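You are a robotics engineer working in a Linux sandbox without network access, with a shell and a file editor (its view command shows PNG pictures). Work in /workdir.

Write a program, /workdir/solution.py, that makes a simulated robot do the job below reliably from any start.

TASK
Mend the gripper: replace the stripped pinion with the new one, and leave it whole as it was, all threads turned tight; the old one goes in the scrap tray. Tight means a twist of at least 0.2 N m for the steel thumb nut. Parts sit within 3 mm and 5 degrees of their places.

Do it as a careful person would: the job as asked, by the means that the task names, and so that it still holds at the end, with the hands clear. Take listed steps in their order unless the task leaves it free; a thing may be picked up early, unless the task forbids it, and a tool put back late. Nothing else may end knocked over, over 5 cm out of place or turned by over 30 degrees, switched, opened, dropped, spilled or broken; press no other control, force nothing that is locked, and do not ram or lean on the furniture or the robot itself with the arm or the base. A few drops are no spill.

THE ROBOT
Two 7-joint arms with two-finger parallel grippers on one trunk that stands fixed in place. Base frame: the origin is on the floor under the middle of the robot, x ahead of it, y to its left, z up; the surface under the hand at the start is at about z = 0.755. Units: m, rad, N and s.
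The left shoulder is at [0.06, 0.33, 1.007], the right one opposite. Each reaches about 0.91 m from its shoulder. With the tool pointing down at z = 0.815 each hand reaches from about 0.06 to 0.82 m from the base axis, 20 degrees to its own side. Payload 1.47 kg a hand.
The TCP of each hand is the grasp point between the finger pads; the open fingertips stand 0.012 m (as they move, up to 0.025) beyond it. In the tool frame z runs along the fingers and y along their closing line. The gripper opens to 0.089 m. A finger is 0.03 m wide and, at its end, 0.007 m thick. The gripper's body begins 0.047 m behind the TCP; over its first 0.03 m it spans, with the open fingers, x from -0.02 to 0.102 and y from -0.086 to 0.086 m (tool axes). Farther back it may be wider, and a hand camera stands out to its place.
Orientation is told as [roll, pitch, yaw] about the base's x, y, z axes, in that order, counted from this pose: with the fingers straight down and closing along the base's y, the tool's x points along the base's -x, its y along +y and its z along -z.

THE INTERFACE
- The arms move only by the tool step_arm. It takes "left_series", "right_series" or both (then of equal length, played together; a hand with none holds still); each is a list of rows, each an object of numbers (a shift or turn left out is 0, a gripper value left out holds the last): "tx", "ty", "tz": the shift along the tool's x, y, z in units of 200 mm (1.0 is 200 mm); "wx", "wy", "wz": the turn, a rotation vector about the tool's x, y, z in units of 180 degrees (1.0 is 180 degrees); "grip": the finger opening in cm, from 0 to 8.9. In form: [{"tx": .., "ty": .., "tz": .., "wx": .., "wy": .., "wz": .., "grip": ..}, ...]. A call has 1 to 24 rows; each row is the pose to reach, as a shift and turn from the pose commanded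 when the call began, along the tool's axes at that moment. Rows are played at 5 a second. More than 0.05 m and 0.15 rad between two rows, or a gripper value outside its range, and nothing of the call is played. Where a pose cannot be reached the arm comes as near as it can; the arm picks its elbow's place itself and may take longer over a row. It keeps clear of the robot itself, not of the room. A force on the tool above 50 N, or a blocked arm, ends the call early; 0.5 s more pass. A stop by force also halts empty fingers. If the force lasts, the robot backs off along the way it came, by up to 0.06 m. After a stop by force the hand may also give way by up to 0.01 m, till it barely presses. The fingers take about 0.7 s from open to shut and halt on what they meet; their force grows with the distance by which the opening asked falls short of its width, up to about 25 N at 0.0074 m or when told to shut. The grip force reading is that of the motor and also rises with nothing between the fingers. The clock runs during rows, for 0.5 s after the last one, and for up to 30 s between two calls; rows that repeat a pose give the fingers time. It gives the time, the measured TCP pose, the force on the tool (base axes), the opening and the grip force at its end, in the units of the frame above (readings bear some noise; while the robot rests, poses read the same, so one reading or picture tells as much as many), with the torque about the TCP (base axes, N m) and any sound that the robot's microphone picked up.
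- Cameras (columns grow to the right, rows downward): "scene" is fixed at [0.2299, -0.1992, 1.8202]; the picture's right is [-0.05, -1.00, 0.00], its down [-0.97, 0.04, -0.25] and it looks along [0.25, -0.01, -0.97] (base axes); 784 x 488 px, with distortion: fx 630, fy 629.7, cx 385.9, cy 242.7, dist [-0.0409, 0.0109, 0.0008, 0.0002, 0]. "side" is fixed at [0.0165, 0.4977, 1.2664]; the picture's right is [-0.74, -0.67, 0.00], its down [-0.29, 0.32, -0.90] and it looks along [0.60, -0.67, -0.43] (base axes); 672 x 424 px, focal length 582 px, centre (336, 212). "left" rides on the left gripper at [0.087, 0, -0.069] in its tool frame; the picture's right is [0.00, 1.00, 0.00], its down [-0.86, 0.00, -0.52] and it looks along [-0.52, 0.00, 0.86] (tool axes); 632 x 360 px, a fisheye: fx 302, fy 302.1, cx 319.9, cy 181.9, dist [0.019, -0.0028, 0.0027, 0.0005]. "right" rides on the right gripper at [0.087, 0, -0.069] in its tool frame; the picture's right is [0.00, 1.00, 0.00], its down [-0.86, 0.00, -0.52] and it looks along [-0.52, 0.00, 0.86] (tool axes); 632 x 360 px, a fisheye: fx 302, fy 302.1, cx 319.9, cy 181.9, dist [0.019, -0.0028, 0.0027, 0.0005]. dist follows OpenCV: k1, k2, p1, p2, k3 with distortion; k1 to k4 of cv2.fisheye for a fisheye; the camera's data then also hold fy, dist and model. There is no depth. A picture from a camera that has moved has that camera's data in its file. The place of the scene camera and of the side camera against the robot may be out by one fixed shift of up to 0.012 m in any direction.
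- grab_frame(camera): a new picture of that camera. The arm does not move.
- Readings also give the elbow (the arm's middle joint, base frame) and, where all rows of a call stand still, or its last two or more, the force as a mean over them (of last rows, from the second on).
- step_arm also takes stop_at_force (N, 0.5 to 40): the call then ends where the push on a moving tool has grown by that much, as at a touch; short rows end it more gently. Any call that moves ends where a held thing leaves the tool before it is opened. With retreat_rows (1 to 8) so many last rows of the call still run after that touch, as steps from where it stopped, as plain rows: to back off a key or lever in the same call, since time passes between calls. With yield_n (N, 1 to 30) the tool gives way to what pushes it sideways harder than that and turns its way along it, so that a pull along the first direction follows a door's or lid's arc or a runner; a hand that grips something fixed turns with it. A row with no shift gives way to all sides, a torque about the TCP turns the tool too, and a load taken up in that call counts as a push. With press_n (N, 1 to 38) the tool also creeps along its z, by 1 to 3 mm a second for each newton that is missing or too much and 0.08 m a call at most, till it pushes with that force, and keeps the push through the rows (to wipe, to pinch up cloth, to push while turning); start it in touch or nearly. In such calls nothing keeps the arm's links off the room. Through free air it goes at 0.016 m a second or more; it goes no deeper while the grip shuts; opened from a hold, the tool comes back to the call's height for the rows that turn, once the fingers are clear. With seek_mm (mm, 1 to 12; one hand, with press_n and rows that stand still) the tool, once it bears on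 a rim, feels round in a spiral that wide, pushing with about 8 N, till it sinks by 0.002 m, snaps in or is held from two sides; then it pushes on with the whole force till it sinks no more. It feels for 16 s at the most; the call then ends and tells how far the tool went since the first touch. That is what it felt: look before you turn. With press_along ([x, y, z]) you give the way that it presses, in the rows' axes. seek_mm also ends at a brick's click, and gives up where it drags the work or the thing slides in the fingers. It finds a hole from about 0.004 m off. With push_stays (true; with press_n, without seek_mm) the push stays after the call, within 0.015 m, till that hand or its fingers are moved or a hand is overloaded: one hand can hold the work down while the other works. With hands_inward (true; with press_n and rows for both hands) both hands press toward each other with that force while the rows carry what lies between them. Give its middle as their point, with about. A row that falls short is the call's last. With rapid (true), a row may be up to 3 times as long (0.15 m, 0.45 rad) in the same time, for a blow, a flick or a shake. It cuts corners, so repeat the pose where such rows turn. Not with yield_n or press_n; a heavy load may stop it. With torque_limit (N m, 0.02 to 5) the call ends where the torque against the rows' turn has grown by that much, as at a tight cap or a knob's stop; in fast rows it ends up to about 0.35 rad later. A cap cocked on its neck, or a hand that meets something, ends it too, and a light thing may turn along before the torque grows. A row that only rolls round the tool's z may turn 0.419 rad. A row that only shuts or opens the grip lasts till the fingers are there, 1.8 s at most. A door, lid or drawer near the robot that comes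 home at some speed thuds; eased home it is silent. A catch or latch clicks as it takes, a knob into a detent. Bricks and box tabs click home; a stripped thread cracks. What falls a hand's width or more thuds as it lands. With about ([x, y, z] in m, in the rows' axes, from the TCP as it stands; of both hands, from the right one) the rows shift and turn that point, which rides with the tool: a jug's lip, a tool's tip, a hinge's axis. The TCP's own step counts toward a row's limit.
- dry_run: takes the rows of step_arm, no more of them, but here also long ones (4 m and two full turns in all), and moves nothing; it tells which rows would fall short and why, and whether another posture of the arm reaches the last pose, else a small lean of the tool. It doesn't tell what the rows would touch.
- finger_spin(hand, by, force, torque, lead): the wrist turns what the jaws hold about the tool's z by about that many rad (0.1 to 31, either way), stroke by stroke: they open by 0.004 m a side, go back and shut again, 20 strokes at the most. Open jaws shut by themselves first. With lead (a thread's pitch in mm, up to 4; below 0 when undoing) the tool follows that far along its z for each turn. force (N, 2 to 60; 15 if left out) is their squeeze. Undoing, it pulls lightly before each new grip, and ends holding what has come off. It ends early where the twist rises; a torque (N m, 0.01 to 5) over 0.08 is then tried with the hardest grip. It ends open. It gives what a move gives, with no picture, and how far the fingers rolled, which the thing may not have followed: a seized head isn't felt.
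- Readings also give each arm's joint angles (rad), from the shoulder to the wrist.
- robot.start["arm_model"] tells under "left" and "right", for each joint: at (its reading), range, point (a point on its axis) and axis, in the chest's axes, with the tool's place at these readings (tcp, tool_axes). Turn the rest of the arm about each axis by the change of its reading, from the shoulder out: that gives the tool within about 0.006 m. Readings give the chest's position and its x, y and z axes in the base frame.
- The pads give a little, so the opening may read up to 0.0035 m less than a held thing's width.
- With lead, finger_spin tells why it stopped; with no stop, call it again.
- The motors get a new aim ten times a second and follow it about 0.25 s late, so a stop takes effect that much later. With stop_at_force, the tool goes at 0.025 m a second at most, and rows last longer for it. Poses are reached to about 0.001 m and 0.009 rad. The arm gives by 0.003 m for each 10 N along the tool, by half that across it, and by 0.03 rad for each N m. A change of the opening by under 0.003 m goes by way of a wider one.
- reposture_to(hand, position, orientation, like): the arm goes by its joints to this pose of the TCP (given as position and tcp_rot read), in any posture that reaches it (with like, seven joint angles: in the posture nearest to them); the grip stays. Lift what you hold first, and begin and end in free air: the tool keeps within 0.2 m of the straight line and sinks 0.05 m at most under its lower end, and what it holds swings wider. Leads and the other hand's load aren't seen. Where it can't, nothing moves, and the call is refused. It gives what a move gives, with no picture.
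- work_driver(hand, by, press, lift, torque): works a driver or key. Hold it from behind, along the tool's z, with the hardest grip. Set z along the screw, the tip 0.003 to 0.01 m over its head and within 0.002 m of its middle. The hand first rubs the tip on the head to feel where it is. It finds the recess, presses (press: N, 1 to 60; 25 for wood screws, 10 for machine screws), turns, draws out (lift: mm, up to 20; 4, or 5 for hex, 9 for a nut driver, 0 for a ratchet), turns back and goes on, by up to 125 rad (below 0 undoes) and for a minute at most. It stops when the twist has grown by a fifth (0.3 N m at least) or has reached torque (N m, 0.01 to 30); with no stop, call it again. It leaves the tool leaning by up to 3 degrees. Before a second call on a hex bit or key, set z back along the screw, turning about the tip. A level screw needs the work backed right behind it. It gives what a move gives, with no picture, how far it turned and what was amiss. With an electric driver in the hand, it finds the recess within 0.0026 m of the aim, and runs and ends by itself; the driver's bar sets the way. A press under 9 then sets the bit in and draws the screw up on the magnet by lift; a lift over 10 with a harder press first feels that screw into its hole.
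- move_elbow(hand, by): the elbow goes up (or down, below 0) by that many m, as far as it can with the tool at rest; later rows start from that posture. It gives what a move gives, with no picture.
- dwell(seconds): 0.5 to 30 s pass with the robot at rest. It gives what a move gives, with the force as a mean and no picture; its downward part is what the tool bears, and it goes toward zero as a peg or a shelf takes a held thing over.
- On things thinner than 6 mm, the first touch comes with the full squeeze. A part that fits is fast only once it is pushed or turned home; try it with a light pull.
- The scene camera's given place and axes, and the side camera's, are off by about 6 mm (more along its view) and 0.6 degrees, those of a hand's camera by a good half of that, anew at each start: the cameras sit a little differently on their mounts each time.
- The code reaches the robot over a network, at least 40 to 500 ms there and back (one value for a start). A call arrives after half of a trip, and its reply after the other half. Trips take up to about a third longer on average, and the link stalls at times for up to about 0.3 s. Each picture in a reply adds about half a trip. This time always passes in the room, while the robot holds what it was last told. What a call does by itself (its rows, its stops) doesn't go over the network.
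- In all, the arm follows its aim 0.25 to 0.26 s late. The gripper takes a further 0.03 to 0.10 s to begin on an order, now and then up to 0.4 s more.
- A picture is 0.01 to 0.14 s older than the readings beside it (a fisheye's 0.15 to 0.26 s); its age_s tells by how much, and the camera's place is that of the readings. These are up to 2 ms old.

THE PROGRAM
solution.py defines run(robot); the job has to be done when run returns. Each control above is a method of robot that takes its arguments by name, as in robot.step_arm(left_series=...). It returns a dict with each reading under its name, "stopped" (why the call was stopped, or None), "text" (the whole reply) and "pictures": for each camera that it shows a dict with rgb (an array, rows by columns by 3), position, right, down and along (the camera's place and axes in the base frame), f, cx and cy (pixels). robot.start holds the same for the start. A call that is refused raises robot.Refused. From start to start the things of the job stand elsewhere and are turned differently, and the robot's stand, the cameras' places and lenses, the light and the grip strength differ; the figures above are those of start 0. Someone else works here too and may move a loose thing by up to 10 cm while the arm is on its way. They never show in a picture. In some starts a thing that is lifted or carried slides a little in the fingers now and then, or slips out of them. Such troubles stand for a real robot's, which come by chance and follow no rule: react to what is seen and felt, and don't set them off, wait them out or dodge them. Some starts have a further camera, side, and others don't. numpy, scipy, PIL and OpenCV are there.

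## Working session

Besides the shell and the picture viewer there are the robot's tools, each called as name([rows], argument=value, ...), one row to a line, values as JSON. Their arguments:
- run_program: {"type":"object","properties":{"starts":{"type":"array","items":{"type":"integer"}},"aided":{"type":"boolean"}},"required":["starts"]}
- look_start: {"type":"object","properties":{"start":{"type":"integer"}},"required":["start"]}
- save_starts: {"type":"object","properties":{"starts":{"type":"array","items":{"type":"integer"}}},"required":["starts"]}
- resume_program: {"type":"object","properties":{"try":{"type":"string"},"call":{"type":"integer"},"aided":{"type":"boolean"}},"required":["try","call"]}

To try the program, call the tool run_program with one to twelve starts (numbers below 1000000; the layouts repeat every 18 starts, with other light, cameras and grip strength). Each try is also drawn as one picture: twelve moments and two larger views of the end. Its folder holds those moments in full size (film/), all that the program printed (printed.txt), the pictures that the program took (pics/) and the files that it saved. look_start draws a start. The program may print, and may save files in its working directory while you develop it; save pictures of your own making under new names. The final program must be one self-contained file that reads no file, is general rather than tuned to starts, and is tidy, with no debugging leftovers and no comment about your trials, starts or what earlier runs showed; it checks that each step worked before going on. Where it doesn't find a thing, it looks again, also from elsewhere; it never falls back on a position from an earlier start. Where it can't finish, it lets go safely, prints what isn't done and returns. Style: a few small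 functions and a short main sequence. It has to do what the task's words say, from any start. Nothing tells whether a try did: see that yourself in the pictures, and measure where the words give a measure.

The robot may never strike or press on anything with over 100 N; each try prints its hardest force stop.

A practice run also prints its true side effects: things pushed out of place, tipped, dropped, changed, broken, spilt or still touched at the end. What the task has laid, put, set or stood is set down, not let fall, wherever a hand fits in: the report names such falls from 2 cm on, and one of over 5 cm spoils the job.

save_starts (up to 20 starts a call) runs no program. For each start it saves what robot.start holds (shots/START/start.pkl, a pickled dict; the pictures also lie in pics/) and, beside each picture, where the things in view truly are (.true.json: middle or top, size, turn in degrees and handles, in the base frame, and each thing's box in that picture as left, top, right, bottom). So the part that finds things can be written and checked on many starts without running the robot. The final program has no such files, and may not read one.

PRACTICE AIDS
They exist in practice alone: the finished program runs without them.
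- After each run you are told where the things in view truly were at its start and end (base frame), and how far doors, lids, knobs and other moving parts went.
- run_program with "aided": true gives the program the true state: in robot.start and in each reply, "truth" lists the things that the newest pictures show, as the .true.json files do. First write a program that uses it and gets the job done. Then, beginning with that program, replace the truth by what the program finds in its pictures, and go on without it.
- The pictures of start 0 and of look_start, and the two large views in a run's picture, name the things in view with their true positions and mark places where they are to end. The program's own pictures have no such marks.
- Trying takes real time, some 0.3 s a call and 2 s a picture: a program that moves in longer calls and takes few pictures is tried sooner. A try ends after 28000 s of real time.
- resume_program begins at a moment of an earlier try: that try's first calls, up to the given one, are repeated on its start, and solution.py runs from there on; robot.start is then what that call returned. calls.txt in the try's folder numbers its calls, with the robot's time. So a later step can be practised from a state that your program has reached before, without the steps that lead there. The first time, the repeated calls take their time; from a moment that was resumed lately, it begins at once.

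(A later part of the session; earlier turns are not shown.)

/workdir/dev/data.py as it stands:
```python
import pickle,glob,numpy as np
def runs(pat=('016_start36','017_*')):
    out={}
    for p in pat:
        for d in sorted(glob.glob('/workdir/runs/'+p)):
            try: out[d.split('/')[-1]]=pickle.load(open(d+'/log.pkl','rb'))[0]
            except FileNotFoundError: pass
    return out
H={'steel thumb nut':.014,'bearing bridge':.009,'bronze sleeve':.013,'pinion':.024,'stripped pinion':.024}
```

```bash
cd /workdir && sed -n 420,800p dev/prog.py
```

```text
        self.aim, self.heading = self.aim + rise * UP, self.heading + angle
        self.aim_axes = self.aim_axes @ Rotation.from_euler("z", -angle).as_matrix()
        return True

    def tilt(self, lean):
        """Lean the tool about its closing line."""
        if lean != self.lean:
            turns = np.linspace(0, lean - self.lean, 2 + int(abs(lean - self.lean) / 0.12))[1:]
            stopped = self.step([{"wy": float(turn / np.pi)} for turn in (*turns, turns[-1])])
            self.adopt(self.reading)
            self.lean = np.arcsin(self.axes[2, 0])
            if stopped or abs(lean - self.lean) > 0.1:
                raise Trouble(f"the {self.side} hand could not lean")
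            self.lean = lean

    def swing(self, place, heading):
        """Go by the joints, through free air, to a posture with the elbow up."""
        azimuth = self.azimuth(place)
        like = np.array([-self.sign * azimuth, 0.3, 0, 1.6, 0, 1.3, self.sign * (heading - azimuth)])
        self.adopt(self.robot.reposture_to(hand=self.side, position=place.tolist(), like=like.tolist(),
                                           orientation=[0, 0, float(wrap(heading - np.pi))]))

    def park(self):
        self.swing(self.shoulder + [0.24, self.sign * 0.22, 0.143], self.sign * 1.5)


# The work place

TRAVEL, OVERVIEW = 0.178, 0.285  # heights of the TCP over the table
GAP = 0.013                      # by how much the open fingers are wider than a part


def block(place, yaw, size):
    """Points that fill a box."""
    along, across, up = np.meshgrid(*(np.linspace(0, side, 2 + int(side / 0.004)) for side in size))
    level = (along - size[0] / 2 + 1j * (across - size[1] / 2)).ravel() * np.exp(1j * yaw)
    return place + np.column_stack([level.real, level.imag, up.ravel()])


def hand_points(opening):
    """Points on the fingers, under the palm and the camera, and on the back of the hand, in the tool's axes."""
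    fingers = [(x, side * (opening / 2 + y), z) for x in (-0.015, 0, 0.015) for side in (-1, 1)
               for y, z in ((0, TIP), (0.008, TIP), (0.015, 0.01), (0.028, -0.02))]
    palm, camera = block(-0.047 * UP, 0, (0.07, 0.14, 0)), block(np.array([0.07, 0, -0.047]), 0, (0.07, 0.05, 0))
    back = list(product([-0.055], np.linspace(-0.07, 0.07, 8), np.linspace(-0.33, -0.08, 14)))
    return np.vstack([fingers, palm, camera, back])


class Bench:
    """The hands, and what is known of the things on the table."""

    def __init__(self, robot):
        self.robot = robot
        self.hands = [Hand(robot, "left"), Hand(robot, "right")]  # the one nearer to the gripper comes first
        self.hand = None                                          # the one that is over the table
        self.origin = np.array([0.45, 0.0, 0.755])                # the point of the table under the shaft
        self.yaw = LEFT                                           # the way of the bridge
        self.tray = self.bare = self.headroom = None
        self.parts = []
        self.earlier = []                                         # maps of the edges that belong here

    def at(self, behind, left, up=0.0):
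        level = (left - 1j * behind) * np.exp(1j * self.yaw)
        return self.origin + [level.real, level.imag, up]

    def over(self, place, up):
        return np.r_[place[:2], self.origin[2] + up]

    def in_tray(self, places):
        return outside(places - self.tray.place, self.tray.yaw, TRAY) < -0.003

    def boxes(self, but=None):
        """The gripper, the tray's floor and walls, and the parts at rest, each as its place, yaw and size."""
        for behind, left, size in BODY:
            yield from ((self.at(behind, side), self.yaw, size) for side in {left, -left})
        yield self.tray.place, self.tray.yaw, (*TRAY[:2], TRAY_FLOOR)
        for wall in range(4):
            yaw, length, width = self.tray.yaw + wall * LEFT, TRAY[wall % 2], TRAY[1 - wall % 2]
            yield self.tray.place + towards(yaw) * (length / 2 - 0.002), yaw, (0.004, width, TRAY[2])
        yield from ((p.place, p.yaw, p.kind.size) for p in self.parts if p.where in ("seat", "table") and p is not but)

    def room(self, points, but=None):
        """How far points are from the known things; below 0 inside one."""
        return np.min([np.maximum(outside(points - place, yaw, size), points[..., 2] - place[2] - size[2])
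                       for place, yaw, size in self.boxes(but)], axis=0)

    def ground(self, places, margin, but=None):
        """How high over the table the known things stand within a margin of places."""
        return np.max([(outside(places - place, yaw, size) < margin) * (place[2] + size[2] - self.origin[2])
                       for place, yaw, size in self.boxes(but)], axis=0)

    def from_tall(self, places):
        """How far places are from the ground that tall things stand on; below 0 on it."""
        cells = np.moveaxis((places - self.origin)[..., :2], -1, 0) / MAP_STEP + MAP_CELLS
        return ndimage.map_coordinates(self.headroom, cells, order=1, mode="nearest")

    def lowest(self, points, poses):
        """For each pose, the least height at which points that ride with the tool pass over all that is known."""
        places = np.array([pose[:3] + points @ tool_axes(pose[3]).T for pose in poses])
        ground = np.maximum(self.ground(places, 0.012), TRAY[2]) + 0.008
        return poses[:, 2] + (self.origin[2] + ground - places[..., 2]).max(axis=1)

    def clearance(self, part, place, heading, lean=0.0):
        """The room that the open hand has around a part."""
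        points = place + part.kind.hold * UP + hand_points(part.kind.grip + GAP) @ tool_axes(heading, lean).T
        return min(self.room(points, but=part).min(), self.from_tall(points).min() + 0.02)

    def handy(self, part):
        """Whether a loose part lies within reach of the working hand, and against nothing."""
        return self.hands[0].reaches(part.place) and self.room(block(part.place, part.yaw, part.kind.size), but=part).min() > 0.002

    def best_heading(self, part):
        """The heading that gives the hand the most room at a loose part."""
        turns = np.arange(-24, 25)
        headings = part.yaw + np.pi * turns if part.kind is BRIDGE else np.radians(15) * turns
        headings = headings[np.abs(headings - self.hand.azimuth(part.place)) < WRIST_RANGE]
        return max(headings, key=lambda heading: min(self.clearance(part, part.place, heading), 0.016)
                   - 0.001 * abs(heading - LEFT))

    def free_spot(self, part, hands, heading=LEFT, lean=0.0):
        """A bare spot near the gripper, away from other things and the table's front, in easy reach of the hands."""
        spots = grid(self.origin, MAP_CELLS, MAP_STEP)
        room = np.minimum(ndimage.distance_transform_edt(self.bare) * MAP_STEP, self.room(spots, but=part))
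        length, width = part.kind.size[:2]
        room = ndimage.minimum_filter1d(room, 1 + int((length - width) / MAP_STEP), axis=1) - width / 2
        cost = 2 * apart(spots, part.home) - 12 * np.minimum(room, 0.03)
        cost += 4 * np.maximum(self.origin[0] - 0.03 - spots[..., 0], 0)
        for hand in hands:
            cost += 5 * np.maximum(np.abs(apart(spots, hand.shoulder) - 0.47) - 0.12, 0)
        for end in (part.home, part.place, *((spots + hand.shoulder) / 2 for hand in hands)):
            cost += 12 * np.maximum(0.1 - self.from_tall(np.linspace(spots, end, 8)).min(axis=0), 0)
        for spot in spots[room > 0.02][np.argsort(cost[room > 0.02])][::3]:
            if all(hand.reaches(spot) for hand in hands) and self.clearance(part, spot, heading, lean) > 0.02:
                return spot
        raise Trouble(f"there is no free spot for the {part.name}")


def rise(bench):
    if bench.hand.aim[2] < bench.origin[2] + TRAVEL - 0.002:
        bench.hand.move(bench.over(bench.hand.aim, TRAVEL))
    bench.hand.tilt(0.0)


def travel(bench, place, heading, grip=None, height=TRAVEL):
    """Go up, then across to above a place, or as near to it as the arm and the wrist allow."""
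    hand = bench.hand
    goal = hand.within_reach(bench.over(place, height))
    rise(bench)
    hand.move(goal, min(heading, hand.azimuth(goal) + WRIST_RANGE), grip)


def use(bench, hand):
    """Park the hand that is over the table, and bring another one there."""
    if hand is not bench.hand:
        if bench.hand:
            travel(bench, bench.at(-0.14, 0), LEFT, height=OVERVIEW)
            bench.hand.park()
        bench.hand = hand
        hand.swing(hand.within_reach(bench.at(-0.14, 0, OVERVIEW)), LEFT)


# Getting to know the work place

BRIDGE_MIDDLE = (0.085, *BRIDGE.size[1:])  # what shows of it between the nuts
# Where to look from: how far behind the shaft, how far to its left, the height and the heading in degrees.
OVERVIEWS = [(-0.12, -0.2, OVERVIEW, 90), (-0.14, 0, OVERVIEW, 100), (-0.04, 0.26, OVERVIEW, 90),
             (-0.06, 0.12, 0.25, 180), (0, 0, 0.245, 20)]
ALL_VIEWS = [*OVERVIEWS, (-0.02, 0, TRAVEL, 20), (0, -0.01, TRAVEL, 75), (0, 0, TRAVEL, 180)]


def views_from(bench, lookouts, opening=None):
    for behind, left, height, heading in lookouts:
        travel(bench, bench.at(behind, left), np.radians(heading), opening, height)
        yield bench.hand.view()


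def first_views(bench):
    """The pictures of the start, then new ones with the arms out of the way."""
    pictures = bench.robot.start["pictures"]
    yield from (View(pictures[camera]) for camera in ("scene", "left", "right") if camera in pictures)
    for hand in bench.hands:
        hand.park()
    bench.hand = None
    yield from (View(bench.robot.grab_frame(camera=camera)["pictures"][camera]) for camera in pictures)


def find_gripper(bench):
    """Bring the nearer hand to the blue bridge, and make sure of it by the two nuts."""
    middle = bench.origin + BRIDGE.seat * UP
    for view in first_views(bench):
        seen = find_patch(view, blue, BRIDGE_MIDDLE, middle, 0.45)
        if seen.score < 0.6:
            continue
        bench.origin, bench.yaw = bench.over(seen.place, 0), LEFT
        bench.hands.sort(key=lambda hand: apart(hand.shoulder, seen.place))
        if not bench.hand:
            bench.hands[1].park()
        use(bench, bench.hands[0])
        view, = views_from(bench, OVERVIEWS[1:2])
        seen = find_patch(view, blue, BRIDGE_MIDDLE, seen.place, 0.06)
        bench.origin, bench.yaw = bench.over(seen.place, 0), seen.yaw
        left, right = (find_edges(view, NUT.edges, bench.at(0, side, NUT.seat), 0.02) for side in (STUD, -STUD))
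        if min(left.score, right.score) > 0.5 and abs(apart(left.place, right.place) - 2 * STUD) < 0.008:
            bench.origin = bench.over((left.place + right.place) / 2, 0)
            bench.yaw = np.arctan2(*(left.place - right.place)[1::-1])
            return
    raise Trouble("the gripper is not to be seen")


def measure_table(bench):
    """Feel the height of the bridge with shut fingers."""
    hand, touching = bench.hand, BRIDGE.seat + BRIDGE.size[2] + 0.0244
    travel(bench, bench.at(0, 0.02), bench.yaw, grip=0)
    hand.grip(0)
    if not hand.feel(bench.origin[2] + touching - 0.02, force=2, stride=0.002):
        raise Trouble("the bridge is not where it was seen")
    bench.origin[2] = hand.position[2] - touching
    rise(bench)


def calibrate(bench, pictures):
    """Fit the camera's mount and the gripper's pose to the nuts in pictures taken from all sides."""
    def adopt(values):
        bench.hand.mount, bench.origin[:2], bench.yaw = values[:6], values[6:8], values[8]

    def residuals(values):
        adopt(values)
        errors = [View(picture, values[:6]).project(bench.at(0, side, NUT.seat) + top) - spot for picture, side, spot in marks]
        return np.r_[2 * np.ravel(errors), values[:3] / 0.003, values[3:6] / 0.006]

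    top = NUT.size[2] * UP
    for reach in (0.016, 0.008, 0.004):
        marks = []
        for picture in pictures:
            view = View(picture, bench.hand.mount)
            for side in (STUD, -STUD):
                seen = find_edges(view, NUT.edges, bench.at(0, side, NUT.seat), reach)
                if seen.score > NUT.clear:
                    marks.append((picture, side, view.project(seen.place + top)))
        start = np.r_[bench.hand.mount, bench.origin[:2], bench.yaw]
        adopt(optimize.least_squares(residuals, start, loss="soft_l1", x_scale=0.003).x)
    if len(marks) < 6:
        raise Trouble("the nuts are not seen well enough to measure the gripper")


def find_tray(bench, views, near, reach, least):
    seen = best(find_patch(view, orange, TRAY, near, reach, 0.004) for view in views)
    if seen.score > least:
        bench.tray = seen
    return seen.score > least


def map_table(bench, views):
    """Map the bare table; any wide thing on it that is not known counts as tall."""
    bench.bare = np.any([bare_table(view, bench.origin) for view in views], axis=0)
    spots = grid(bench.origin, MAP_CELLS, MAP_STEP)
    known = bench.room(spots) < 0.01
    behind_the_front = np.maximum.accumulate(bench.bare, axis=0)
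    tall = grow(~grow(bench.bare | known | ~behind_the_front, 0.045), 0.045)
    bench.headroom = (ndimage.distance_transform_edt(~tall) - ndimage.distance_transform_edt(tall)) * MAP_STEP


def edge_maps(bench, views):
    """What each view shows of edges just over the table and the gripper, without the known loose parts."""
    spots, maps = grid(bench.origin, 2 * MAP_CELLS, MAP_STEP / 2), []
    spots = spots + (bench.ground(spots, 0.004) + 0.009)[..., None] * UP
    for view in views:
        view = View(view.picture, bench.hand.mount)
        for part in (part for part in bench.parts if part.where == "table"):
            shape = cv2.convexHull(view.project(block(part.place, part.yaw, part.kind.size)).astype(np.int32))
            cv2.fillConvexPoly(view.colours, shape, (np.nan,) * 3)
        maps.append(np.nan_to_num(steepness(view.sample(spots))))
    return np.array(maps)


def survey(bench):
    """Find the gripper, the tray, the free table and the new pinion."""
    find_gripper(bench)
    pictures = [view.picture for view in views_from(bench, ALL_VIEWS, WIDE)]
    calibrate(bench, pictures)
    measure_table(bench)
    calibrate(bench, pictures)
    views = [View(picture, bench.hand.mount) for picture in pictures]
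    if not find_tray(bench, views, bench.origin, 0.4, 0.6) and \
            not find_tray(bench, views_from(bench, OVERVIEWS), bench.origin, 0.4, 0.4):
        raise Trouble("the scrap tray is not to be seen")
    map_table(bench, views)
    for name, kind, side in (("left nut", NUT, STUD), ("right nut", NUT, -STUD), ("bridge", BRIDGE, 0),
                             ("sleeve", SLEEVE, 0), ("stripped pinion", PINION, 0), ("new pinion", PINION, 0)):
        bench.parts.append(Part(name, kind, bench.at(0, side, kind.seat), bench.at(0, side, kind.seat), bench.yaw))
    bench.parts[-1].where = "table"
    if not search(bench, bench.parts[-1], views) and not search(bench, bench.parts[-1], views_from(bench, OVERVIEWS)):
        raise Trouble("the new pinion is not to be seen")
    bench.earlier.append(edge_maps(bench, views))


# Finding a part

def likely_yaws(part):
    if part.kind is PINION:
        return np.radians(np.arange(0, 90, 7.5))
    return part.yaw + np.radians(np.arange(-6, 7, 2)) if part.kind is BRIDGE else [0.0]


def look(bench, part, view, near, reach):
    """Look for a loose part, where nothing else is known to be."""
    kind, yaws = part.kind, likely_yaws(part)
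    if kind is BRIDGE:
        patch = find_patch(view, blue, kind.size, near, reach)
        if patch.score < 0.4:
            return patch._replace(score=0)
        near, reach, yaws = patch.place, 0.012, yaws + wrap(patch.yaw - part.yaw, np.pi)

    def allowed(places):
        return (bench.ground(places, 0.35 * kind.size[1], but=part) < 0.0085) & (bench.from_tall(places) > -0.01)

    return find_edges(view, kind.edges, near, reach, yaws, allowed)


def accept(bench, part, seen):
    """Take a sighting of a loose part for true if it is clear."""
    if seen.score > part.kind.clear:
        part.place, part.yaw = bench.over(seen.place, TRAY_FLOOR * bench.in_tray(seen.place)), seen.yaw
    return seen.score > part.kind.clear


def search(bench, part, views):
    return accept(bench, part, best(look(bench, part, view, bench.origin, 0.4) for view in views))


def find_loose(bench, part):
    """Bring the hand over a loose part, which may have moved since it was last seen; tells whether it was found."""
    for _ in range(4):
        expected = part.place
        travel(bench, expected, bench.best_heading(part), part.kind.grip + GAP)
        if not accept(bench, part, look(bench, part, bench.hand.view(), expected, 0.14)) and \
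                not search(bench, part, views_from(bench, OVERVIEWS)):
            break
        if apart(part.place, expected) < 0.01:
            return True
    part.where = "lost"
    return False


def find_seated(bench, part):
    """Look for a part on its shaft or stud; tells whether it is there."""
    kind = part.kind
    travel(bench, part.home, bench.yaw, kind.grip + GAP)
    view, part.yaw = bench.hand.view(), bench.yaw
    if kind is BRIDGE and find_patch(view, blue, kind.size, part.home, 0.02).score < 0.4:
        return False
    seen = find_height(view, kind.edges, part.home, np.arange(0, kind.entry - kind.seat + 0.002, 0.003), likely_yaws(part))
    if seen.score > kind.clear:
        height = seen.place[2] - part.home[2]
        part.where, part.place, part.yaw = "seat", part.home + height * (height > 0.004) * UP, seen.yaw
    return seen.score > kind.clear


def changes(bench):
    """The places that show the most edges where there were none before."""
    earlier = ndimage.maximum_filter(np.max(bench.earlier, axis=0), (1, 3, 3))
    fresh = np.clip((edge_maps(bench, views_from(bench, ALL_VIEWS, WIDE)) - 1.3 * earlier - 0.015) / 0.04, 0, 1)
    spots = grid(bench.origin, 2 * MAP_CELLS, MAP_STEP / 2)
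    scores = np.sort(ndimage.gaussian_filter(fresh, (0, 4, 4)), axis=0)[-4:].mean(axis=0) * (bench.from_tall(spots) > -0.04)
    peaks = (scores == ndimage.maximum_filter(scores, 21)) & (scores > max(0.1, 0.5 * scores.max()))
    return sorted(map(Sighting, spots[peaks], repeat(0), scores[peaks]), key=lambda seen: -seen.score)[:3]


def views_round(bench, part, near):
    """Views of a place from three sides, as close as the tall things allow."""
    spots = sorted(grid(bench.over(near, TRAVEL - part.kind.hold), 10, 0.02).reshape(-1, 3), key=lambda spot: apart(spot, near))
    for heading in np.radians([20, 90, 170]):
        travel(bench, next((spot for spot in spots if bench.clearance(part, spot, heading) > 0.02), bench.origin), heading, WIDE)
        yield bench.hand.view()


def bridge_pose(views, near):
    """The bridge's pose, at the height where the views agree on its blue."""
    trials = [[find_patch(view, blue, BRIDGE.size, near + height * UP, 0.08) for view in views] for height in np.arange(-0.004, 0.13, 0.004)]
    trial = min(trials, key=lambda trial: np.std([seen.place for seen in trial], axis=0).sum() - 0.01 * best(trial).score)
    return Pose(np.mean([seen.place for seen in trial], axis=0) + BRIDGE.size[2] / 2 * UP, UP, *best(trial)[1:])
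```

```bash
cd /workdir && sed -n 800,1150p dev/prog.py
```

```text
    return Pose(np.mean([seen.place for seen in trial], axis=0) + BRIDGE.size[2] / 2 * UP, UP, *best(trial)[1:])


def find_pose(bench, part, near):
    """The pose of a part that rests about a place, on the table or on the known things."""
    kind, views, poses = part.kind, list(views_round(bench, part, near)), [Pose(near, UP, 0, 0)]
    if kind is BRIDGE:
        return bridge_pose(views, bench.over(near, 0))
    places = grid(bench.over(near, 0), 52, 0.001)
    under, beside = (bench.ground(places, margin, but=part) for margin in (-0.002, kind.size[0] / 2))
    close = apart(places, near) < 0.026
    for degrees, level in product((0, 20, 40, 65, 90, 120, 150, 180), np.unique(under[close].round(3))):
        tilt = np.radians(degrees)
        height = level + max(drum.radius * np.sin(tilt) + (kind.size[2] / 2 - end) * np.cos(tilt) for drum in kind.drums for end in drum[:2])
        possible = close & (height > under + 0.004) & (level < beside + 0.002) & ((beside > level + 0.002) | (degrees in kind.rests))
        if degrees <= max(kind.rests) and possible.any():
            poses.append(find_outline(views, kind, tilt, places + height * UP, possible * (1 - (apart(places, near) / 0.055) ** 2)))
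    return best(poses)


def find_stray(bench, part):
    """The pose of a part that has fallen or was tipped: where it should be, or else where something has changed."""
    least, poses = 0.55 * part.kind.clear, []
    pose = find_pose(bench, part, part.place) if part.where == "astray" else None
    if not pose or pose.score < least:
        for change in changes(bench):
            travel(bench, bench.origin, LEFT)
            pose = find_pose(bench, part, change.place)
            if pose.score > least:
                poses.append(pose._replace(score=pose.score * change.score))
        if not poses:
            raise Trouble(f"the {part.name} is not to be seen")
        pose = best(poses)
    part.where, part.place = "astray", bench.over(pose.centre, 0)
    return pose


# Handling a part

def holds(hand):
    """Whether something is in the closed fingers; where they feel little, they shut to make sure."""
    if hand.read("gripper_force") < 1.5:
        hand.grip(0)
    return hand.read("gripper_width") > 0.005


def check_held(hand, part):
    if not holds(hand) or abs(hand.read("gripper_width") - part.kind.grip) > 0.0022:
        raise Trouble(f"the {part.name} is not held as it should be")


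def reach_for(bench, part, heading):
    """Put the open fingers round a part."""
    hand, goal = bench.hand, part.place + part.kind.hold * UP
    hand.settle(goal + (part.kind.size[2] + 0.003) * UP, heading)
    if hand.feel(goal[2], force=5):
        raise Trouble(f"the fingers met something at the {part.name}")
    hand.settle(goal)


def close_on(hand):
    """Grip firmly to set a part straight, then only as hard as it takes to carry it."""
    hand.grip(0)
    hand.grip(max(hand.read("gripper_width") - 0.0015, 0))


def lift(bench, part, height):
    """Draw a part up by feel."""
    if bench.hand.feel(height, force=9):
        raise Trouble(f"the {part.name} did not come up with the hand")


def carry(bench, part, place, heading, down_to=None):
    """Raise the held part, turn it and take it straight to above a place, low over the things on the way."""
    hand = bench.hand
    points = np.vstack([hand_points(part.kind.grip), block(part.offset, -part.turn, (*part.kind.size[:2], 0))])
    start, turned, end = np.r_[hand.aim, hand.heading], np.r_[hand.aim, heading], np.r_[place, heading]
    way = np.linspace(turned, end, 4 + 3 * int(apart(turned, end) / 0.033))
    way[:, 2] = ndimage.maximum_filter1d(bench.lowest(points, way), 7)
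    way[:, 2] = np.minimum(np.maximum.accumulate(way[:, 2]), np.maximum.accumulate(way[::-1, 2])[::-1])
    start[2] = way[0, 2] = max(way[0, 2], bench.lowest(points, np.linspace(start, turned, 12)).max())
    hand.move(np.r_[place[:2], down_to or way[-1, 2]], heading, via=[start, *way[::3]])


def set_down(bench, part, spot, heading=LEFT, lean=0.0):
    """Lower the held part onto a spot by feel and let it go; a lean of the hand tips it over."""
    hand, level = bench.hand, spot[2] + part.offset[2]
    carry(bench, part, spot, heading, down_to=level + 0.015)
    bench.bare &= apart(grid(bench.origin, MAP_CELLS, MAP_STEP), spot) > 0.01
    hand.tilt(lean)
    if not (hand.feel(spot[2] + 0.015, force=3, stride=0.003) and holds(hand)) or hand.position[2] > level + 0.008:
        raise Trouble(f"the {part.name} did not come to stand")
    width = hand.read("gripper_width")
    hand.grip(width + GAP)
    part.where, part.place, part.yaw = "astray", spot + 0.013 * np.sin(lean) * towards(heading), heading
    if part.kind is BRIDGE and width < 0.015:
        hand.move(bench.over(hand.aim, TIP + 0.022))
        hand.play(hand.line(hand.aim + 0.02 * towards(heading + LEFT), stride=0.004), stop_at_force=5)
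    rise(bench)


def plan_grasp(bench, part, pose, lean):
    """Where, with which heading and how wide to put the fingers round a part in any pose, best across its tilt."""
    kind, plans = part.kind, []
    drum = kind.drums[0] if pose.axis[2] > 0.85 else max(kind.drums, key=lambda drum: drum.radius)
    middle = pose.centre + pose.axis * (drum.low + drum.high - kind.size[2]) / 2
    headings = pose.yaw + np.radians(np.arange(-720, 361, 180 if kind is BRIDGE else 15))
    for heading, shift in product(headings[np.abs(headings - bench.hand.azimuth(middle)) < WRIST_RANGE], (0.002, 0.011, -0.009)):
        axes = tool_axes(heading, lean)
        askew = abs(pose.axis @ axes[:, 1])
        opening = 2 * drum.radius * np.sqrt(1 - askew ** 2) + kind.size[2] * askew + GAP
        place = middle + axes @ [shift, 0, 0.005 - TIP]
        points = place + hand_points(opening) @ axes.T
        raised = max(np.max(bench.origin[2] + bench.ground(points, 0.002, but=part) + 0.001 - points[:, 2]), 0)
        cost = raised + 0.1 * abs(shift) + max(-0.02 - bench.from_tall(points).min(), 0) + 0.0002 * abs(heading - LEFT)
        plans.append((cost + 0.004 * askew - 0.002 * pose.axis @ towards(heading), place + raised * UP, heading, opening))
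    cost, *plan = min(plans, key=lambda plan: plan[0])
    if cost > 0.02:
        raise Trouble(f"there is no room for the fingers at the {part.name}")
    return plan


def move_stray(bench, part, pose):
    """Take a part as it lies and set it down on a free spot, tipped towards upright."""
    hands = [hand for hand in bench.hands if hand.reaches(pose.centre + 0.02 * UP)]
    if not hands:
        raise Trouble(f"the {part.name} is out of reach")
    use(bench, hands[0])
    hand, lean = bench.hand, np.radians(-10) * (pose.axis[2] < -0.9)
    place, heading, opening = plan_grasp(bench, part, pose, lean)
    travel(bench, place, heading, opening)
    hand.tilt(lean)
    if not hand.feel(place[2] + 0.03, force=5):
        hand.settle(place + 0.03 * UP)
        hand.feel(place[2], force=4, stride=0.003)
    close_on(hand)
    if not holds(hand):
        part.where = "lost"
        raise Trouble(f"the fingers missed the {part.name}")
    lift(bench, part, hand.position[2] + 0.02)
    part.where, part.offset, part.turn = "hand", (TIP + 0.6 * part.kind.size[0]) * UP, 0.0
    hand.tilt(0.0)
    tilt = np.arctan2(pose.axis @ towards(heading) + 0.01, pose.axis[2])
    heading, lean = -hand.sign * LEFT, np.clip(lean + tilt, 0, np.radians(68))
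    set_down(bench, part, bench.free_spot(part, {hand, bench.hands[0]}, heading, lean), heading, lean)


def recover(bench, part):
    """Move and tip a part until it stands upright, free and within reach."""
    for _ in range(5):
        use(bench, bench.hands[0])
        pose = find_stray(bench, part)
        if pose.axis[2] > 0.99:
            view = next(views_round(bench, part, part.place))
            if accept(bench, part, look(bench, part, view, part.place, 0.012)) and bench.handy(part):
                part.where = "table"
                return
        move_stray(bench, part, pose)
    raise Trouble(f"the {part.name} does not stay upright")


def approach_loose(bench, part):
    """Find a loose part and look at it closely; gives the heading to take it with."""
    if part.where == "table" and find_loose(bench, part) and not bench.handy(part):
        part.where = "astray"
    if part.where != "table":
        recover(bench, part)
    heading = bench.best_heading(part)
    travel(bench, part.place, heading, part.kind.grip + GAP)
    bench.hand.move(part.place + (part.kind.hold + 0.045) * UP)
    if not accept(bench, part, look(bench, part, bench.hand.view(), part.place, 0.01)):
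        raise Trouble(f"the {part.name} is no longer there")
    return heading


def take(bench, part):
    """Take a part from its seat, or else from wherever it lies, and see how it sits in the fingers."""
    use(bench, bench.hands[0])
    hand, kind = bench.hand, part.kind
    if part.where in ("seat", "lost"):
        find_seated(bench, part)
    reach_for(bench, part, bench.yaw if part.where == "seat" else approach_loose(bench, part))
    if part.where == "seat" and kind is NUT:
        unscrew(bench, part)
    close_on(hand)
    check_held(hand, part)
    seen = find_edges(hand.view(), kind.edges[:2], part.place, 0.005, [part.yaw])
    part.offset = hand.axes.T @ ((seen.place if seen.score > 0.5 else part.place) - hand.position)
    part.turn = part.yaw - hand.heading
    if part.where == "seat":
        lift(bench, part, bench.origin[2] + kind.entry + kind.hold - 0.002)
    part.where = "hand"


def lay_aside(bench, part):
    set_down(bench, part, bench.free_spot(part, [bench.hand]))
    part.where = "table"


def scrap(bench, part):
    hand = bench.hand
    for _ in range(3):
        expected = bench.tray.place
        carry(bench, part, hand.within_reach(bench.over(expected, TRAVEL)), LEFT)
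        if not find_tray(bench, [hand.view()], expected, 0.14, 0.15) and \
                not find_tray(bench, views_from(bench, OVERVIEWS), bench.origin, 0.4, 0.4):
            raise Trouble("the scrap tray is not to be seen")
        if apart(bench.tray.place, expected) < 0.01:
            break
    spot = hand.within_reach(bench.tray.place)
    if apart(spot, bench.tray.place) > 0.035:
        raise Trouble("the scrap tray is out of reach")
    set_down(bench, part, spot + TRAY_FLOOR * UP)
    view, part.where = hand.view(), "table"
    if not (find_tray(bench, [view], spot, 0.14, 0.15) and accept(bench, part, look(bench, part, view, part.place, 0.02))
            and bench.in_tray(part.place)):
        raise Trouble(f"the {part.name} is not seen in the tray")


def turn_nut(bench, nut, angle, **options):
    """Turn a nut stroke by stroke, undoing above 0, and end open; gives how far it went until the twist stopped it."""
    hand, turned = bench.hand, 0.0
    low, high = np.radians(18), min(np.radians(198), hand.azimuth(nut.home) + WRIST_RANGE)
    start, end = (low, high) if angle > 0 else (high, low)
    while turned < abs(angle):
        before = hand.heading
        stopped = not hand.roll(end - before, 0, PITCH, **options)
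        turned += abs(hand.heading - before)
        check_held(hand, nut)
        hand.roll(start - hand.heading, NUT.grip + 0.008)
        if stopped:
            return turned
    return np.inf


def unscrew(bench, nut):
    free = nut.home + THREAD * UP
    turn_nut(bench, nut, 2 * np.pi * (min(THREAD, max(free[2] - nut.place[2], 0) + PITCH) / PITCH + 0.3))
    nut.place = free
    bench.hand.settle(free + NUT.hold * UP, bench.yaw)


def screw_tight(bench, nut):
    """Run a nut down, then turn it slowly past the twist that counts as tight."""
    hand = bench.hand
    hand.grip(NUT.grip + 0.008)
    hand.settle(nut.home + (THREAD + NUT.hold) * UP)
    turns = turn_nut(bench, nut, -2 * np.pi * (THREAD / PITCH + 3), torque_limit=0.15) / (2 * np.pi)
    if not THREAD / PITCH - 1.5 < turns < np.inf:
        raise Trouble(f"the {nut.name} does not run down its thread")
    for _ in range(3):
        hand.settle(nut.home + NUT.hold * UP)
        hand.grip(0)
        tight = not hand.roll(-0.9, 0, stride=0.04, torque_limit=0.24)
        check_held(hand, nut)
        if tight:
            hand.roll(-0.4, 0, stride=0.04)
            return
        hand.roll(0.9, NUT.grip + 0.008)
    print(f"The {nut.name} is down, but the fingers slip on it before it is surely tight.")


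def press_home(hand, part, level):
    """Lower a part onto its shaft or stud, feeling for the hole and wiggling it where it sticks."""
    kind = part.kind
    hand.feel(level - 0.004, force=6)
    for _ in range(4):
        short = hand.position[2] - level
        if short < 0.002 or not holds(hand):
            break
        if short > kind.entry - kind.seat - (THREAD if kind is NUT else 0) - 0.006:
            hand.play([np.r_[hand.aim, hand.heading]] * 2, press_n=10, seek_mm=5)
        else:
            sway = np.radians(8 if kind is PINION else 2.5) * np.sin(np.linspace(0, 2 * np.pi, 21)[1:])
            hand.play([np.r_[hand.aim, hand.heading + turn] for turn in sway], press_n=8)
    check_held(hand, part)
    if hand.position[2] > level + 0.002:
        raise Trouble(f"the {part.name} does not go home")


def fit(bench, part):
    hand, kind = bench.hand, part.kind
    heading = bench.yaw - wrap(part.turn, kind.symmetry) if kind.symmetry else bench.yaw
    if heading > hand.azimuth(part.home) + WRIST_RANGE - 0.15:
        heading -= kind.symmetry
    carry(bench, part, part.home, heading)
    check_held(hand, part)
    seen = find_height(hand.view(), kind.edges[:2], hand.position + hand.axes @ part.offset,
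                       (0, -0.003, -0.006), [hand.heading + part.turn])
    if seen.score < 0.6:
        raise Trouble(f"the {part.name} sits askew in the fingers")
    offset = hand.axes.T @ (seen.place - hand.position)
    hand.settle(bench.over(part.home, kind.entry + 0.004) - tool_axes(hand.heading) @ offset)
    hand.grip(0)
    press_home(hand, part, part.home[2] + offset[2] + (THREAD if kind is NUT else 0))
    part.where, part.place = "seat", part.home
    if kind is NUT:
        screw_tight(bench, part)
    hand.grip(kind.grip + GAP - 0.003)
    if not find_seated(bench, part) or part.place[2] > part.home[2]:
        raise Trouble(f"the {part.name} is not seen on its seat")


def let_go(bench, part):
    """Free the hand after a trouble: set down what it still carries, or note that this was lost."""
    hand = bench.hand
    hand.adopt(bench.robot.dwell(seconds=1))
    if part.where == "hand" and holds(hand):
        hand.tilt(0.0)
        return set_down(bench, part, bench.free_spot(part, [hand]))
    if part.where in ("hand", "seat"):
        part.where = "lost"
    hand.grip(max(part.kind.grip + GAP, hand.read("gripper_width") + 0.006 * (hand.read("gripper_force") > 1.5)))
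    rise(bench)


def transfer(bench, part, put):
    """Take a part and put it somewhere, starting afresh after a trouble, and with a closer look after the second."""
    for attempt in range(8):
        try:
            if attempt:
                let_go(bench, part)
            if attempt > 1 and part.where == "table":
                part.where = "astray"
            take(bench, part)
            return put(bench, part)
        except (Trouble, bench.robot.Refused) as trouble:
            print(f"Starting afresh, as {trouble}.")
    let_go(bench, part)
    raise Trouble(f"the {part.name} could not be moved")


def run(robot):
    bench, steps = Bench(robot), None
    try:
        survey(bench)
        left, right, bridge, sleeve, old, new = bench.parts
        steps = [(part, lay_aside) for part in (left, right, bridge, sleeve)] + [(old, scrap)]
        steps += [(part, fit) for part in (new, sleeve, bridge, right, left)]
        while steps:
            transfer(bench, *steps[0])
            if steps.pop(0) == (bridge, lay_aside):
                bench.earlier.append(edge_maps(bench, views_from(bench, ALL_VIEWS, WIDE)))
        travel(bench, bench.at(-0.1, 0), LEFT, height=OVERVIEW)
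        print("All steps are done.")
    except (Trouble, robot.Refused) as trouble:
        undone = "everything" if steps is None else ", ".join(f"{put.__name__} the {part.name}" for part, put in steps)
        print(f"Stopped, as {trouble}. Not done: {undone or 'drawing the hand back'}.")
```

```bash
cd /workdir && cat dev/spy.py && cat dev/drop3.py && cat dev/seg.sh && ls runs | tail -30
```

```text
# ---- dev only ----
import pickle, time, traceback
LOG, CALLS, AIMS, DEPTH, SNAPS = [], [], [], [0], []
STATE = {'t': 0}
def note(*a):
    with open('notes.txt', 'a') as f: print(f"[{len(CALLS):4d} {STATE['t']:6.1f}]" + '  ' * DEPTH[0], *a, file=f)

class Spy:
    def __init__(s, robot):
        s.r = robot; s.start = robot.start; s.Refused = robot.Refused; s.last = robot.start
    def __getattr__(s, name):
        def call(**kw):
            try:
                r = getattr(s.r, name)(**kw)
            except s.Refused as e:
                note('REFUSED', name, str(e)[:200]); raise
            if name != 'grab_frame': s.last = r; STATE['t'] = r['t']
            side = 'left' if 'left_series' in kw or kw.get('hand') == 'left' or kw.get('camera') == 'left' else 'right'
            if name == 'dwell' and STATE.get('bench') and STATE['bench'].hand: side = STATE['bench'].hand.side
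            p = np.array(s.last[side + '_position']); line = []
            if r.get('stopped'): note('STOP', np.round(p, 4).tolist(), r['stopped'][:110])
            if 'heard:' in r.get('text', ''): note('HEARD', r['text'].split('heard:')[1].split('\n')[0])
            for o in r.get('truth', []):
                if 'centre' not in o or o['name'] in ('gripper leaflet', 'milk jug'): continue
                line.append((o['name'], *np.round(o['centre'], 4).tolist(), o.get('yaw'), o.get('tilt')))
            if line: STATE['truth'] = line
            if name == 'grab_frame':
                LOG.append(dict(r['pictures'][kw['camera']], tag=STATE.get('tag'), part=STATE.get('part'), p=p, rot=s.last[side + '_tcp_rot'], truth=r.get('truth'), side=kw['camera'], call=len(CALLS)))
                note('PIC', len(LOG) - 1)
            CALLS.append((name, side, {k: v for k, v in kw.items() if not k.endswith('series')}, s.last['t'], p, s.last[side + '_tcp_rot'], s.last[side + '_gripper_width'], s.last[side + '_contact_force'], r.get('stopped'), line, s.last[side + '_elbow']))
            AIMS.append(({k: v for k, v in kw.items() if k.endswith('series')}, r.get('text'), s.last[side + '_joint angles']))
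            return r
        return call

def brief(v):
    if isinstance(v, Sighting): return f'<{np.round(v.place, 4).tolist()} yaw {np.degrees(v.yaw):.1f} s {v.score:.2f}>'
    if isinstance(v, Pose): return f'<{np.round(v.centre, 4).tolist()} tilt {np.degrees(np.arccos(np.clip(v.axis[2], -1, 1))):.0f} yaw {np.degrees(v.yaw):.0f} s {v.score:.2f}>'
    if isinstance(v, list): return ' '.join(map(brief, v[:4]))
    if isinstance(v, Part): return f'{v.name}({v.where} {np.round(v.place, 4).tolist()} {np.degrees(v.yaw):.0f})'
    if isinstance(v, np.ndarray) and v.size <= 6: return str(np.round(v, 4).tolist())
    if isinstance(v, (float, np.floating)): return f'{v:.4f}'
    if isinstance(v, (bool, np.bool_, int, str)) or v is None: return str(v)
    if isinstance(v, Hand): return v.side
    return getattr(v, '__name__', '')

TRUE = {'left nut': 'steel thumb nut', 'right nut': 'steel thumb nut', 'bridge': 'bearing bridge', 'sleeve': 'bronze sleeve', 'new pinion': 'pinion', 'stripped pinion': 'stripped pinion'}
def truth_of(part):
    c = [l for l in STATE.get('truth', []) if l[0] == TRUE[part.name]]
    if not c: return ''
    l = min(c, key=lambda l: np.linalg.norm(np.array(l[1:3]) - part.place[:2]))
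    return f'TRUE off {np.round(1000 * (np.array(l[1:4]) - part.kind.size[2] / 2 * UP - part.place), 1).tolist()} yaw {l[4]} tilt {l[5]}'

def trace(owner, name, enter=True, only_top=False):
    f = owner[name] if isinstance(owner, dict) else getattr(owner, name)
    def g(*a, **k):
        if only_top and STATE.get('quiet'): return f(*a, **k)
        for x in a:
            if isinstance(x, Bench): STATE['bench'] = x
            if isinstance(x, Part): STATE['part'] = x.name
        args = ' '.join(filter(None, map(brief, a)))
        if enter: note('>', name, args); DEPTH[0] += 1; old = STATE.get('tag'); STATE['tag'] = name
        if only_top: STATE['quiet'] = True
        t0 = time.process_time()
        try:
            r = f(*a, **k)
        except Trouble as e:
            note('TROUBLE', name, e); raise
        finally:
            if name in ('changes', 'edge_maps'): SNAPS.append((name, len(LOG), [(p.name, p.where, p.place.copy(), p.yaw) for p in a[0].parts], tuple(a[0].tray), STATE.get('part'), STATE.get('truth')))
            if only_top: STATE['quiet'] = False
            if enter: DEPTH[0] -= 1; STATE['tag'] = old
        more = ''
        if name in ('accept', 'find_seated', 'set_down'): more = brief(a[1]) + ' ' + truth_of(a[1])
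        if name == 'find_pose': more = 'TRUE ' + ' '.join(f'{np.round(1000 * (np.array(l[1:4]) - r.centre)).astype(int).tolist()} tilt {l[5]}' for l in STATE['truth'] if l[0] == TRUE[a[1].name])
        if name == 'calibrate': more = f'mount {np.round(1000 * a[0].hand.mount, 1).tolist()} origin {brief(a[0].origin)} yaw {np.degrees(a[0].yaw):.2f}'
        if name in ('take', 'fit'): more = f'offset {brief(a[1].offset)} turn {np.degrees(a[1].turn):.1f}'
        if name in ('close_on', 'carry', 'lift'): h = STATE['bench'].hand; more = f"w {h.read('gripper_width')} F {h.read('gripper_force')} at {brief(h.position)}"
        if name == 'settle': more = f'err {np.round(1000 * (a[0].position - a[1]), 1).tolist()}'
        if name == 'press_home': more = f'short {1000 * (a[0].position[2] - a[2]):.1f}'
        if r is not None or more: note('<' if enter else '=', name, brief(r), more, f'cpu {time.process_time() - t0:.1f}' if time.process_time() - t0 > 1 else '')
        return r
    g.__name__ = name
    if isinstance(owner, dict): owner[name] = g
    else: setattr(owner, name, g)

for n in 'recover find_stray move_stray changes find_pose survey find_gripper measure_table search find_loose find_seated reach_for lift carry hand_over approach_loose take set_down lay_aside scrap turn_nut unscrew screw_tight press_home fit let_go transfer use'.split():
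    if n in globals(): trace(globals(), n)
for n in 'find_tray accept close_on plan_grasp'.split(): trace(globals(), n, False)
trace(globals(), 'calibrate', False, True)
for n in 'bridge_pose look find_height find_edges find_patch'.split(): trace(globals(), n, False, True)
trace(globals(), 'edge_maps')
for n in 'best_heading free_spot'.split(): trace(Bench, n, False)
trace(Hand, 'settle', False)

real_run = run
def run(robot):
    try:
        real_run(Spy(robot))
    except BaseException:
        note(traceback.format_exc()); raise
    finally:
        pickle.dump((LOG, CALLS), open('log.pkl', 'wb'))
        b = STATE.get('bench')
        pickle.dump((AIMS, b and dict(snaps=SNAPS, origin=b.origin, yaw=b.yaw, bare=b.bare, headroom=b.headroom, tray=b.tray and tuple(b.tray), mounts={h.side: h.mount for h in b.hands})), open('more.pkl', 'wb'))

# ---- dev only: release parts on purpose to try the recovery ----
RNG = np.random.default_rng(int(time.time() * 1000) % 2 ** 31)
def true_of(bench, part):
    c = [l for l in STATE['truth'] if l[0] == TRUE[part.name]]
    if part.kind is NUT:
        other = next(p for p in bench.parts if p.kind is NUT and p is not part)
        c = [l for l in c if np.linalg.norm(np.array(l[1:3]) - other.place[:2]) > 0.008 and (l[3] > 0.7 or other.where != 'gone')]
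    return c[0] if c else None

def release(bench, part):
    hand = bench.hand
    if part.place[2] > bench.origin[2] + 0.03: place = bench.free_spot(part, [hand])
    else: place = part.home
    def move(place, heading=None, grip=None, via=()):
        poses = hand.line(place, heading, stride=0.025, via=via)
        k = int(RNG.choice([k for k, p in enumerate(poses[:21]) if p[2] - part.kind.hold > bench.origin[2] + 0.03]))
        def step(rows, **o):
            rows[k]['grip'] = 100 * (part.kind.grip + 0.003)
            return Hand.step(hand, rows[:k + 1 + int(RNG.random() < 0.7)], **o)
        hand.step = step
        hand.play(poses[:22]); del hand.step
        hand.adopt(bench.robot.dwell(seconds=2))
        raise Trouble('dropped')
    hand.move = move
    try: carry(bench, part, place, LEFT)
    except Trouble: pass
    del hand.move
    let_go(bench, part); hand.view()
    l = true_of(bench, part)
    note('RESULT', part.name, l and np.round(np.array(l[1:4]) - bench.origin, 3).tolist(), l and l[4:])
    return l

def experiment(robot):
    bench = Bench(robot)
    survey(bench)
    left, right, bridge, sleeve, old, new = bench.parts
    for part, count in ((left, 2), (right, 2), (bridge, 2), (sleeve, 2), (old, 1), (new, 2)):
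        t0, l = len(CALLS), None
        for k in range(count + 1):
            for attempt in range(2 if l and l[3] < 0.7 else 4):
                try:
                    if attempt: let_go(bench, part)
                    if attempt > 1 and part.where == 'table': part.where = 'astray'
                    take(bench, part); break
                except (Trouble, robot.Refused) as e: note('AGAIN', part.name, e)
            else:
                note('OUTCOME FAILED', part.name, len(CALLS) - t0)
                try: let_go(bench, part)
                except (Trouble, robot.Refused): pass
                part.where = 'gone'; break
            t = true_of(bench, part)
            if k: note('OUTCOME OK', part.name, 'attempts', attempt + 1, 'calls', len(CALLS) - t0, 'tilt', t and t[5])
            try:
                if k < count: l = release(bench, part); t0 = len(CALLS)
                else: (scrap if part is old else lay_aside)(bench, part)
            except (Trouble, robot.Refused) as e:
                note('SKIP', e); let_go(bench, part)
        if part is bridge: bench.earlier.append(edge_maps(bench, views_from(bench, ALL_VIEWS, WIDE)))
real_run = experiment
#!/bin/bash
# seg.sh RUN from to [pattern to drop]
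awk -v a=$2 -v b=$3 '{s=$0; sub(/^\[ */,"",s); n=s+0; if(n>=a&&n<=b) print}' runs/$1/notes.txt | sed -E 's/^\[ *([0-9]+) +[0-9.]+\] */\1 /' | grep -vE "^[0-9]+ (PIC|> (use|edge_maps|lift|carry|changes|find_pose|find_stray)|< (edge_maps|carry|lift)|= (settle|best_heading|find_patch|close_on|bridge_pose)|TROUBLE (take|approach_loose|recover)|STOP .*a touch)" | grep -vE "${4:-^$}" | cut -c1-${W:-170}
028_start60
028_start61
028_start62
028_start63
028_start64
028_start68
029_start15
029_start21
029_start23
029_start3
029_start33
029_start39
029_start41
029_start5
029_start57
029_start59
029_start75
029_start77
030_start0
030_start10
030_start11
030_start3
031_start0
031_start10
031_start11
031_start12
031_start13
031_start15
031_start3
031_start5
```

View /workdir/start0/pics/000_scene.png

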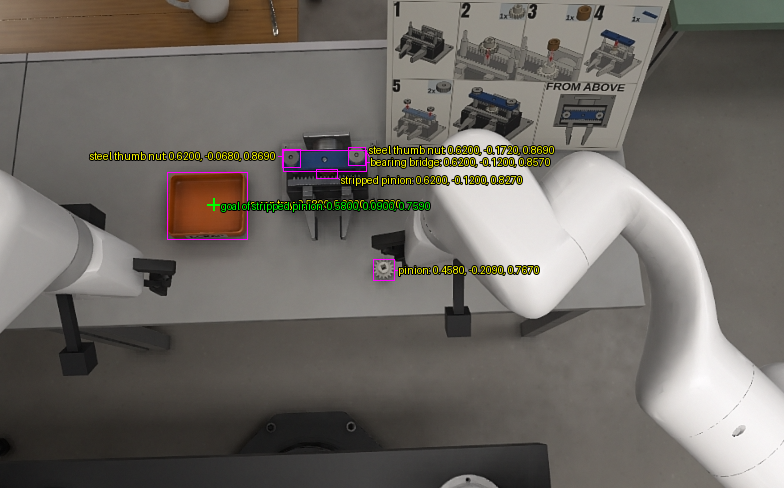

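```bash
cd /workdir && grep -n "OUTCOME\|RESULT\|AGAIN\|SKIP" runs/031_start5/notes.txt | cut -c1-160; cat dev/show.py
```

```text
68:[  82  186.6] RESULT left nut [0.11, 0.162, 0.007] (72.0, 0)
112:[ 121  244.9] OUTCOME OK left nut attempts 1 calls 39 tilt 1
117:[ 128  255.9] RESULT left nut [-0.014, 0.108, 0.007] (79.0, 0)
161:[ 168  316.4] OUTCOME OK left nut attempts 1 calls 40 tilt 0
193:[ 232  449.2] RESULT right nut [0.17, 0.048, 0.007] (22.0, 0)
237:[ 272  507.7] OUTCOME OK right nut attempts 1 calls 40 tilt 0
242:[ 279  517.5] RESULT right nut [0.168, 0.047, 0.007] (21.0, 0)
286:[ 320  577.2] OUTCOME OK right nut attempts 1 calls 41 tilt 1
315:[ 343  613.2] RESULT bridge [0.138, 0.039, 0.004] (-107.0, 0)
369:[ 395  740.2] AGAIN bridge the fingers missed the bridge
424:[ 448  872.0] AGAIN bridge the fingers missed the bridge
479:[ 500  994.2] AGAIN bridge the fingers missed the bridge
534:[ 552 1115.2] AGAIN bridge the fingers missed the bridge
535:[ 552 1115.2] OUTCOME FAILED bridge 209
567:[ 594 1172.7] RESULT sleeve [0.0, 0.0, 0.09] (-86.0, 0)
583:[ 613 1193.9] OUTCOME OK sleeve attempts 1 calls 19 tilt 1
589:[ 620 1203.7] RESULT sleeve [0.051, 0.04, 0.016] (-91.0, 90)
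625:[ 645 1240.8] AGAIN sleeve there is no room for the fingers at the sleeve
646:[ 653 1258.2] AGAIN sleeve there is no room for the fingers at the sleeve
669:[ 667 1288.8] AGAIN sleeve the fingers missed the sleeve
704:[ 697 1339.3] AGAIN sleeve the left hand fell short
705:[ 697 1339.3] OUTCOME FAILED sleeve 77
727:[ 720 1371.4] RESULT stripped pinion [-0.153, -0.019, 0.012] (-59.0, 0)
795:[ 790 1504.4] OUTCOME OK stripped pinion attempts 1 calls 70 tilt 0
879:[ 860 1662.3] AGAIN new pinion the new pinion is not to be seen
918:[ 898 1761.1] AGAIN new pinion the new pinion is not to be seen
957:[ 936 1859.2] AGAIN new pinion the new pinion is not to be seen
996:[ 974 1955.6] AGAIN new pinion the new pinion is not to be seen
997:[ 974 1955.6] OUTCOME FAILED new pinion 177
import sys; sys.path.insert(0,'/workdir/dev')
from data import *; from mont import mont
import cv2
run=sys.argv[1]; tags=sys.argv[2].split(','); cols=int(sys.argv[3]); sc=float(sys.argv[4])
ims=[]
for r,L in runs((run,)).items():
    for i,l in enumerate(L):
        if l['tag'] in tags or l['tag']+':'+str(l.get('part')) in tags or str(i) in tags:
            im=l['rgb'].copy(); cv2.putText(im,f"{r[-7:]} {i} {l['tag']} {l.get('part','')}",(4,16),0,0.55,(255,255,0),2); ims.append(im)
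print(len(ims)); mont(ims,cols,'view/a.png',sc)
```

```bash
cd /workdir && W=200 dev/seg.sh 031_start5 800 900 | head -120
```

```text
805 < find_pose <[0.5143, 0.2439, 0.7671] tilt 0 yaw -6 s 0.63> TRUE [1, 0, 0] tilt 0 cpu 16.7
805 < find_stray <[0.5143, 0.2439, 0.7671] tilt 0 yaw -6 s 0.63>  cpu 16.7
807 = look <[0.5138, 0.2441, 0.7551] yaw 82.0 s 1.07>  
807 = accept True new pinion(astray [0.5138, 0.2441, 0.7551] 82) TRUE off [1.2, -0.1, -0.1] yaw -98.0 tilt 0 
807 > move_stray new pinion(astray [0.5138, 0.2441, 0.7551] 82) <[0.5143, 0.2439, 0.7671] tilt 0 yaw -6 s 0.63>
807 = plan_grasp [0.5161, 0.2447, 0.7917] 0.4189 0.0314  
817 = free_spot [0.5637, 0.3336, 0.7551]  
817 > set_down new pinion(hand [0.5138, 0.2441, 0.7551] 82) [0.5637, 0.3336, 0.7551] -1.5708 0.0100
820 STOP [0.5626, 0.3356, 0.7993] stopped in row 8 (left hand): the force on the tool changed by as much as was asked; the commanded pose now li
824 < set_down None new pinion(astray [0.5637, 0.3335, 0.7551] -90) TRUE off [-5.7, 7.5, 5.9] yaw 144.0 tilt 25 
830 < find_pose <[0.5557, 0.341, 0.7671] tilt 180 yaw 6 s 0.21> TRUE [2, 0, 6] tilt 25 cpu 3.9
846 < changes <[0.5197, 0.2236, 0.7551] yaw 0.0 s 0.90> <[0.5477, 0.3516, 0.7551] yaw 0.0 s 0.81>  cpu 1.1
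853 < find_pose <[0.5067, 0.2236, 0.7731] tilt 90 yaw 348 s 0.18> TRUE [51, 117, 0] tilt 25 cpu 18.2
860 < find_pose <[0.5577, 0.3376, 0.7671] tilt 0 yaw -6 s 0.18> TRUE [0, 3, 6] tilt 25 cpu 10.9
860 TROUBLE find_stray the new pinion is not to be seen
860 AGAIN new pinion the new pinion is not to be seen
860 > let_go new pinion(astray [0.5637, 0.3335, 0.7551] -90)
862 > take new pinion(astray [0.5637, 0.3335, 0.7551] -90)
862 > approach_loose new pinion(astray [0.5637, 0.3335, 0.7551] -90)
862 > recover new pinion(astray [0.5637, 0.3335, 0.7551] -90)
868 < find_pose <[0.5557, 0.3405, 0.7671] tilt 180 yaw 0 s 0.21> TRUE [2, 0, 6] tilt 25 cpu 4.5
884 < changes <[0.5197, 0.2236, 0.7551] yaw 0.0 s 0.93> <[0.5477, 0.3516, 0.7551] yaw 0.0 s 0.79>  
891 < find_pose <[0.5447, 0.2196, 0.7697] tilt 120 yaw 63 s 0.16> TRUE [13, 121, 3] tilt 25 cpu 22.0
898 < find_pose <[0.5547, 0.3416, 0.7671] tilt 180 yaw -6 s 0.19> TRUE [3, -1, 6] tilt 25 cpu 9.8
898 TROUBLE find_stray the new pinion is not to be seen
898 AGAIN new pinion the new pinion is not to be seen
898 > let_go new pinion(astray [0.5637, 0.3335, 0.7551] -90)
900 > take new pinion(astray [0.5637, 0.3335, 0.7551] -90)
900 > approach_loose new pinion(astray [0.5637, 0.3335, 0.7551] -90)
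900 > recover new pinion(astray [0.5637, 0.3335, 0.7551] -90)
```

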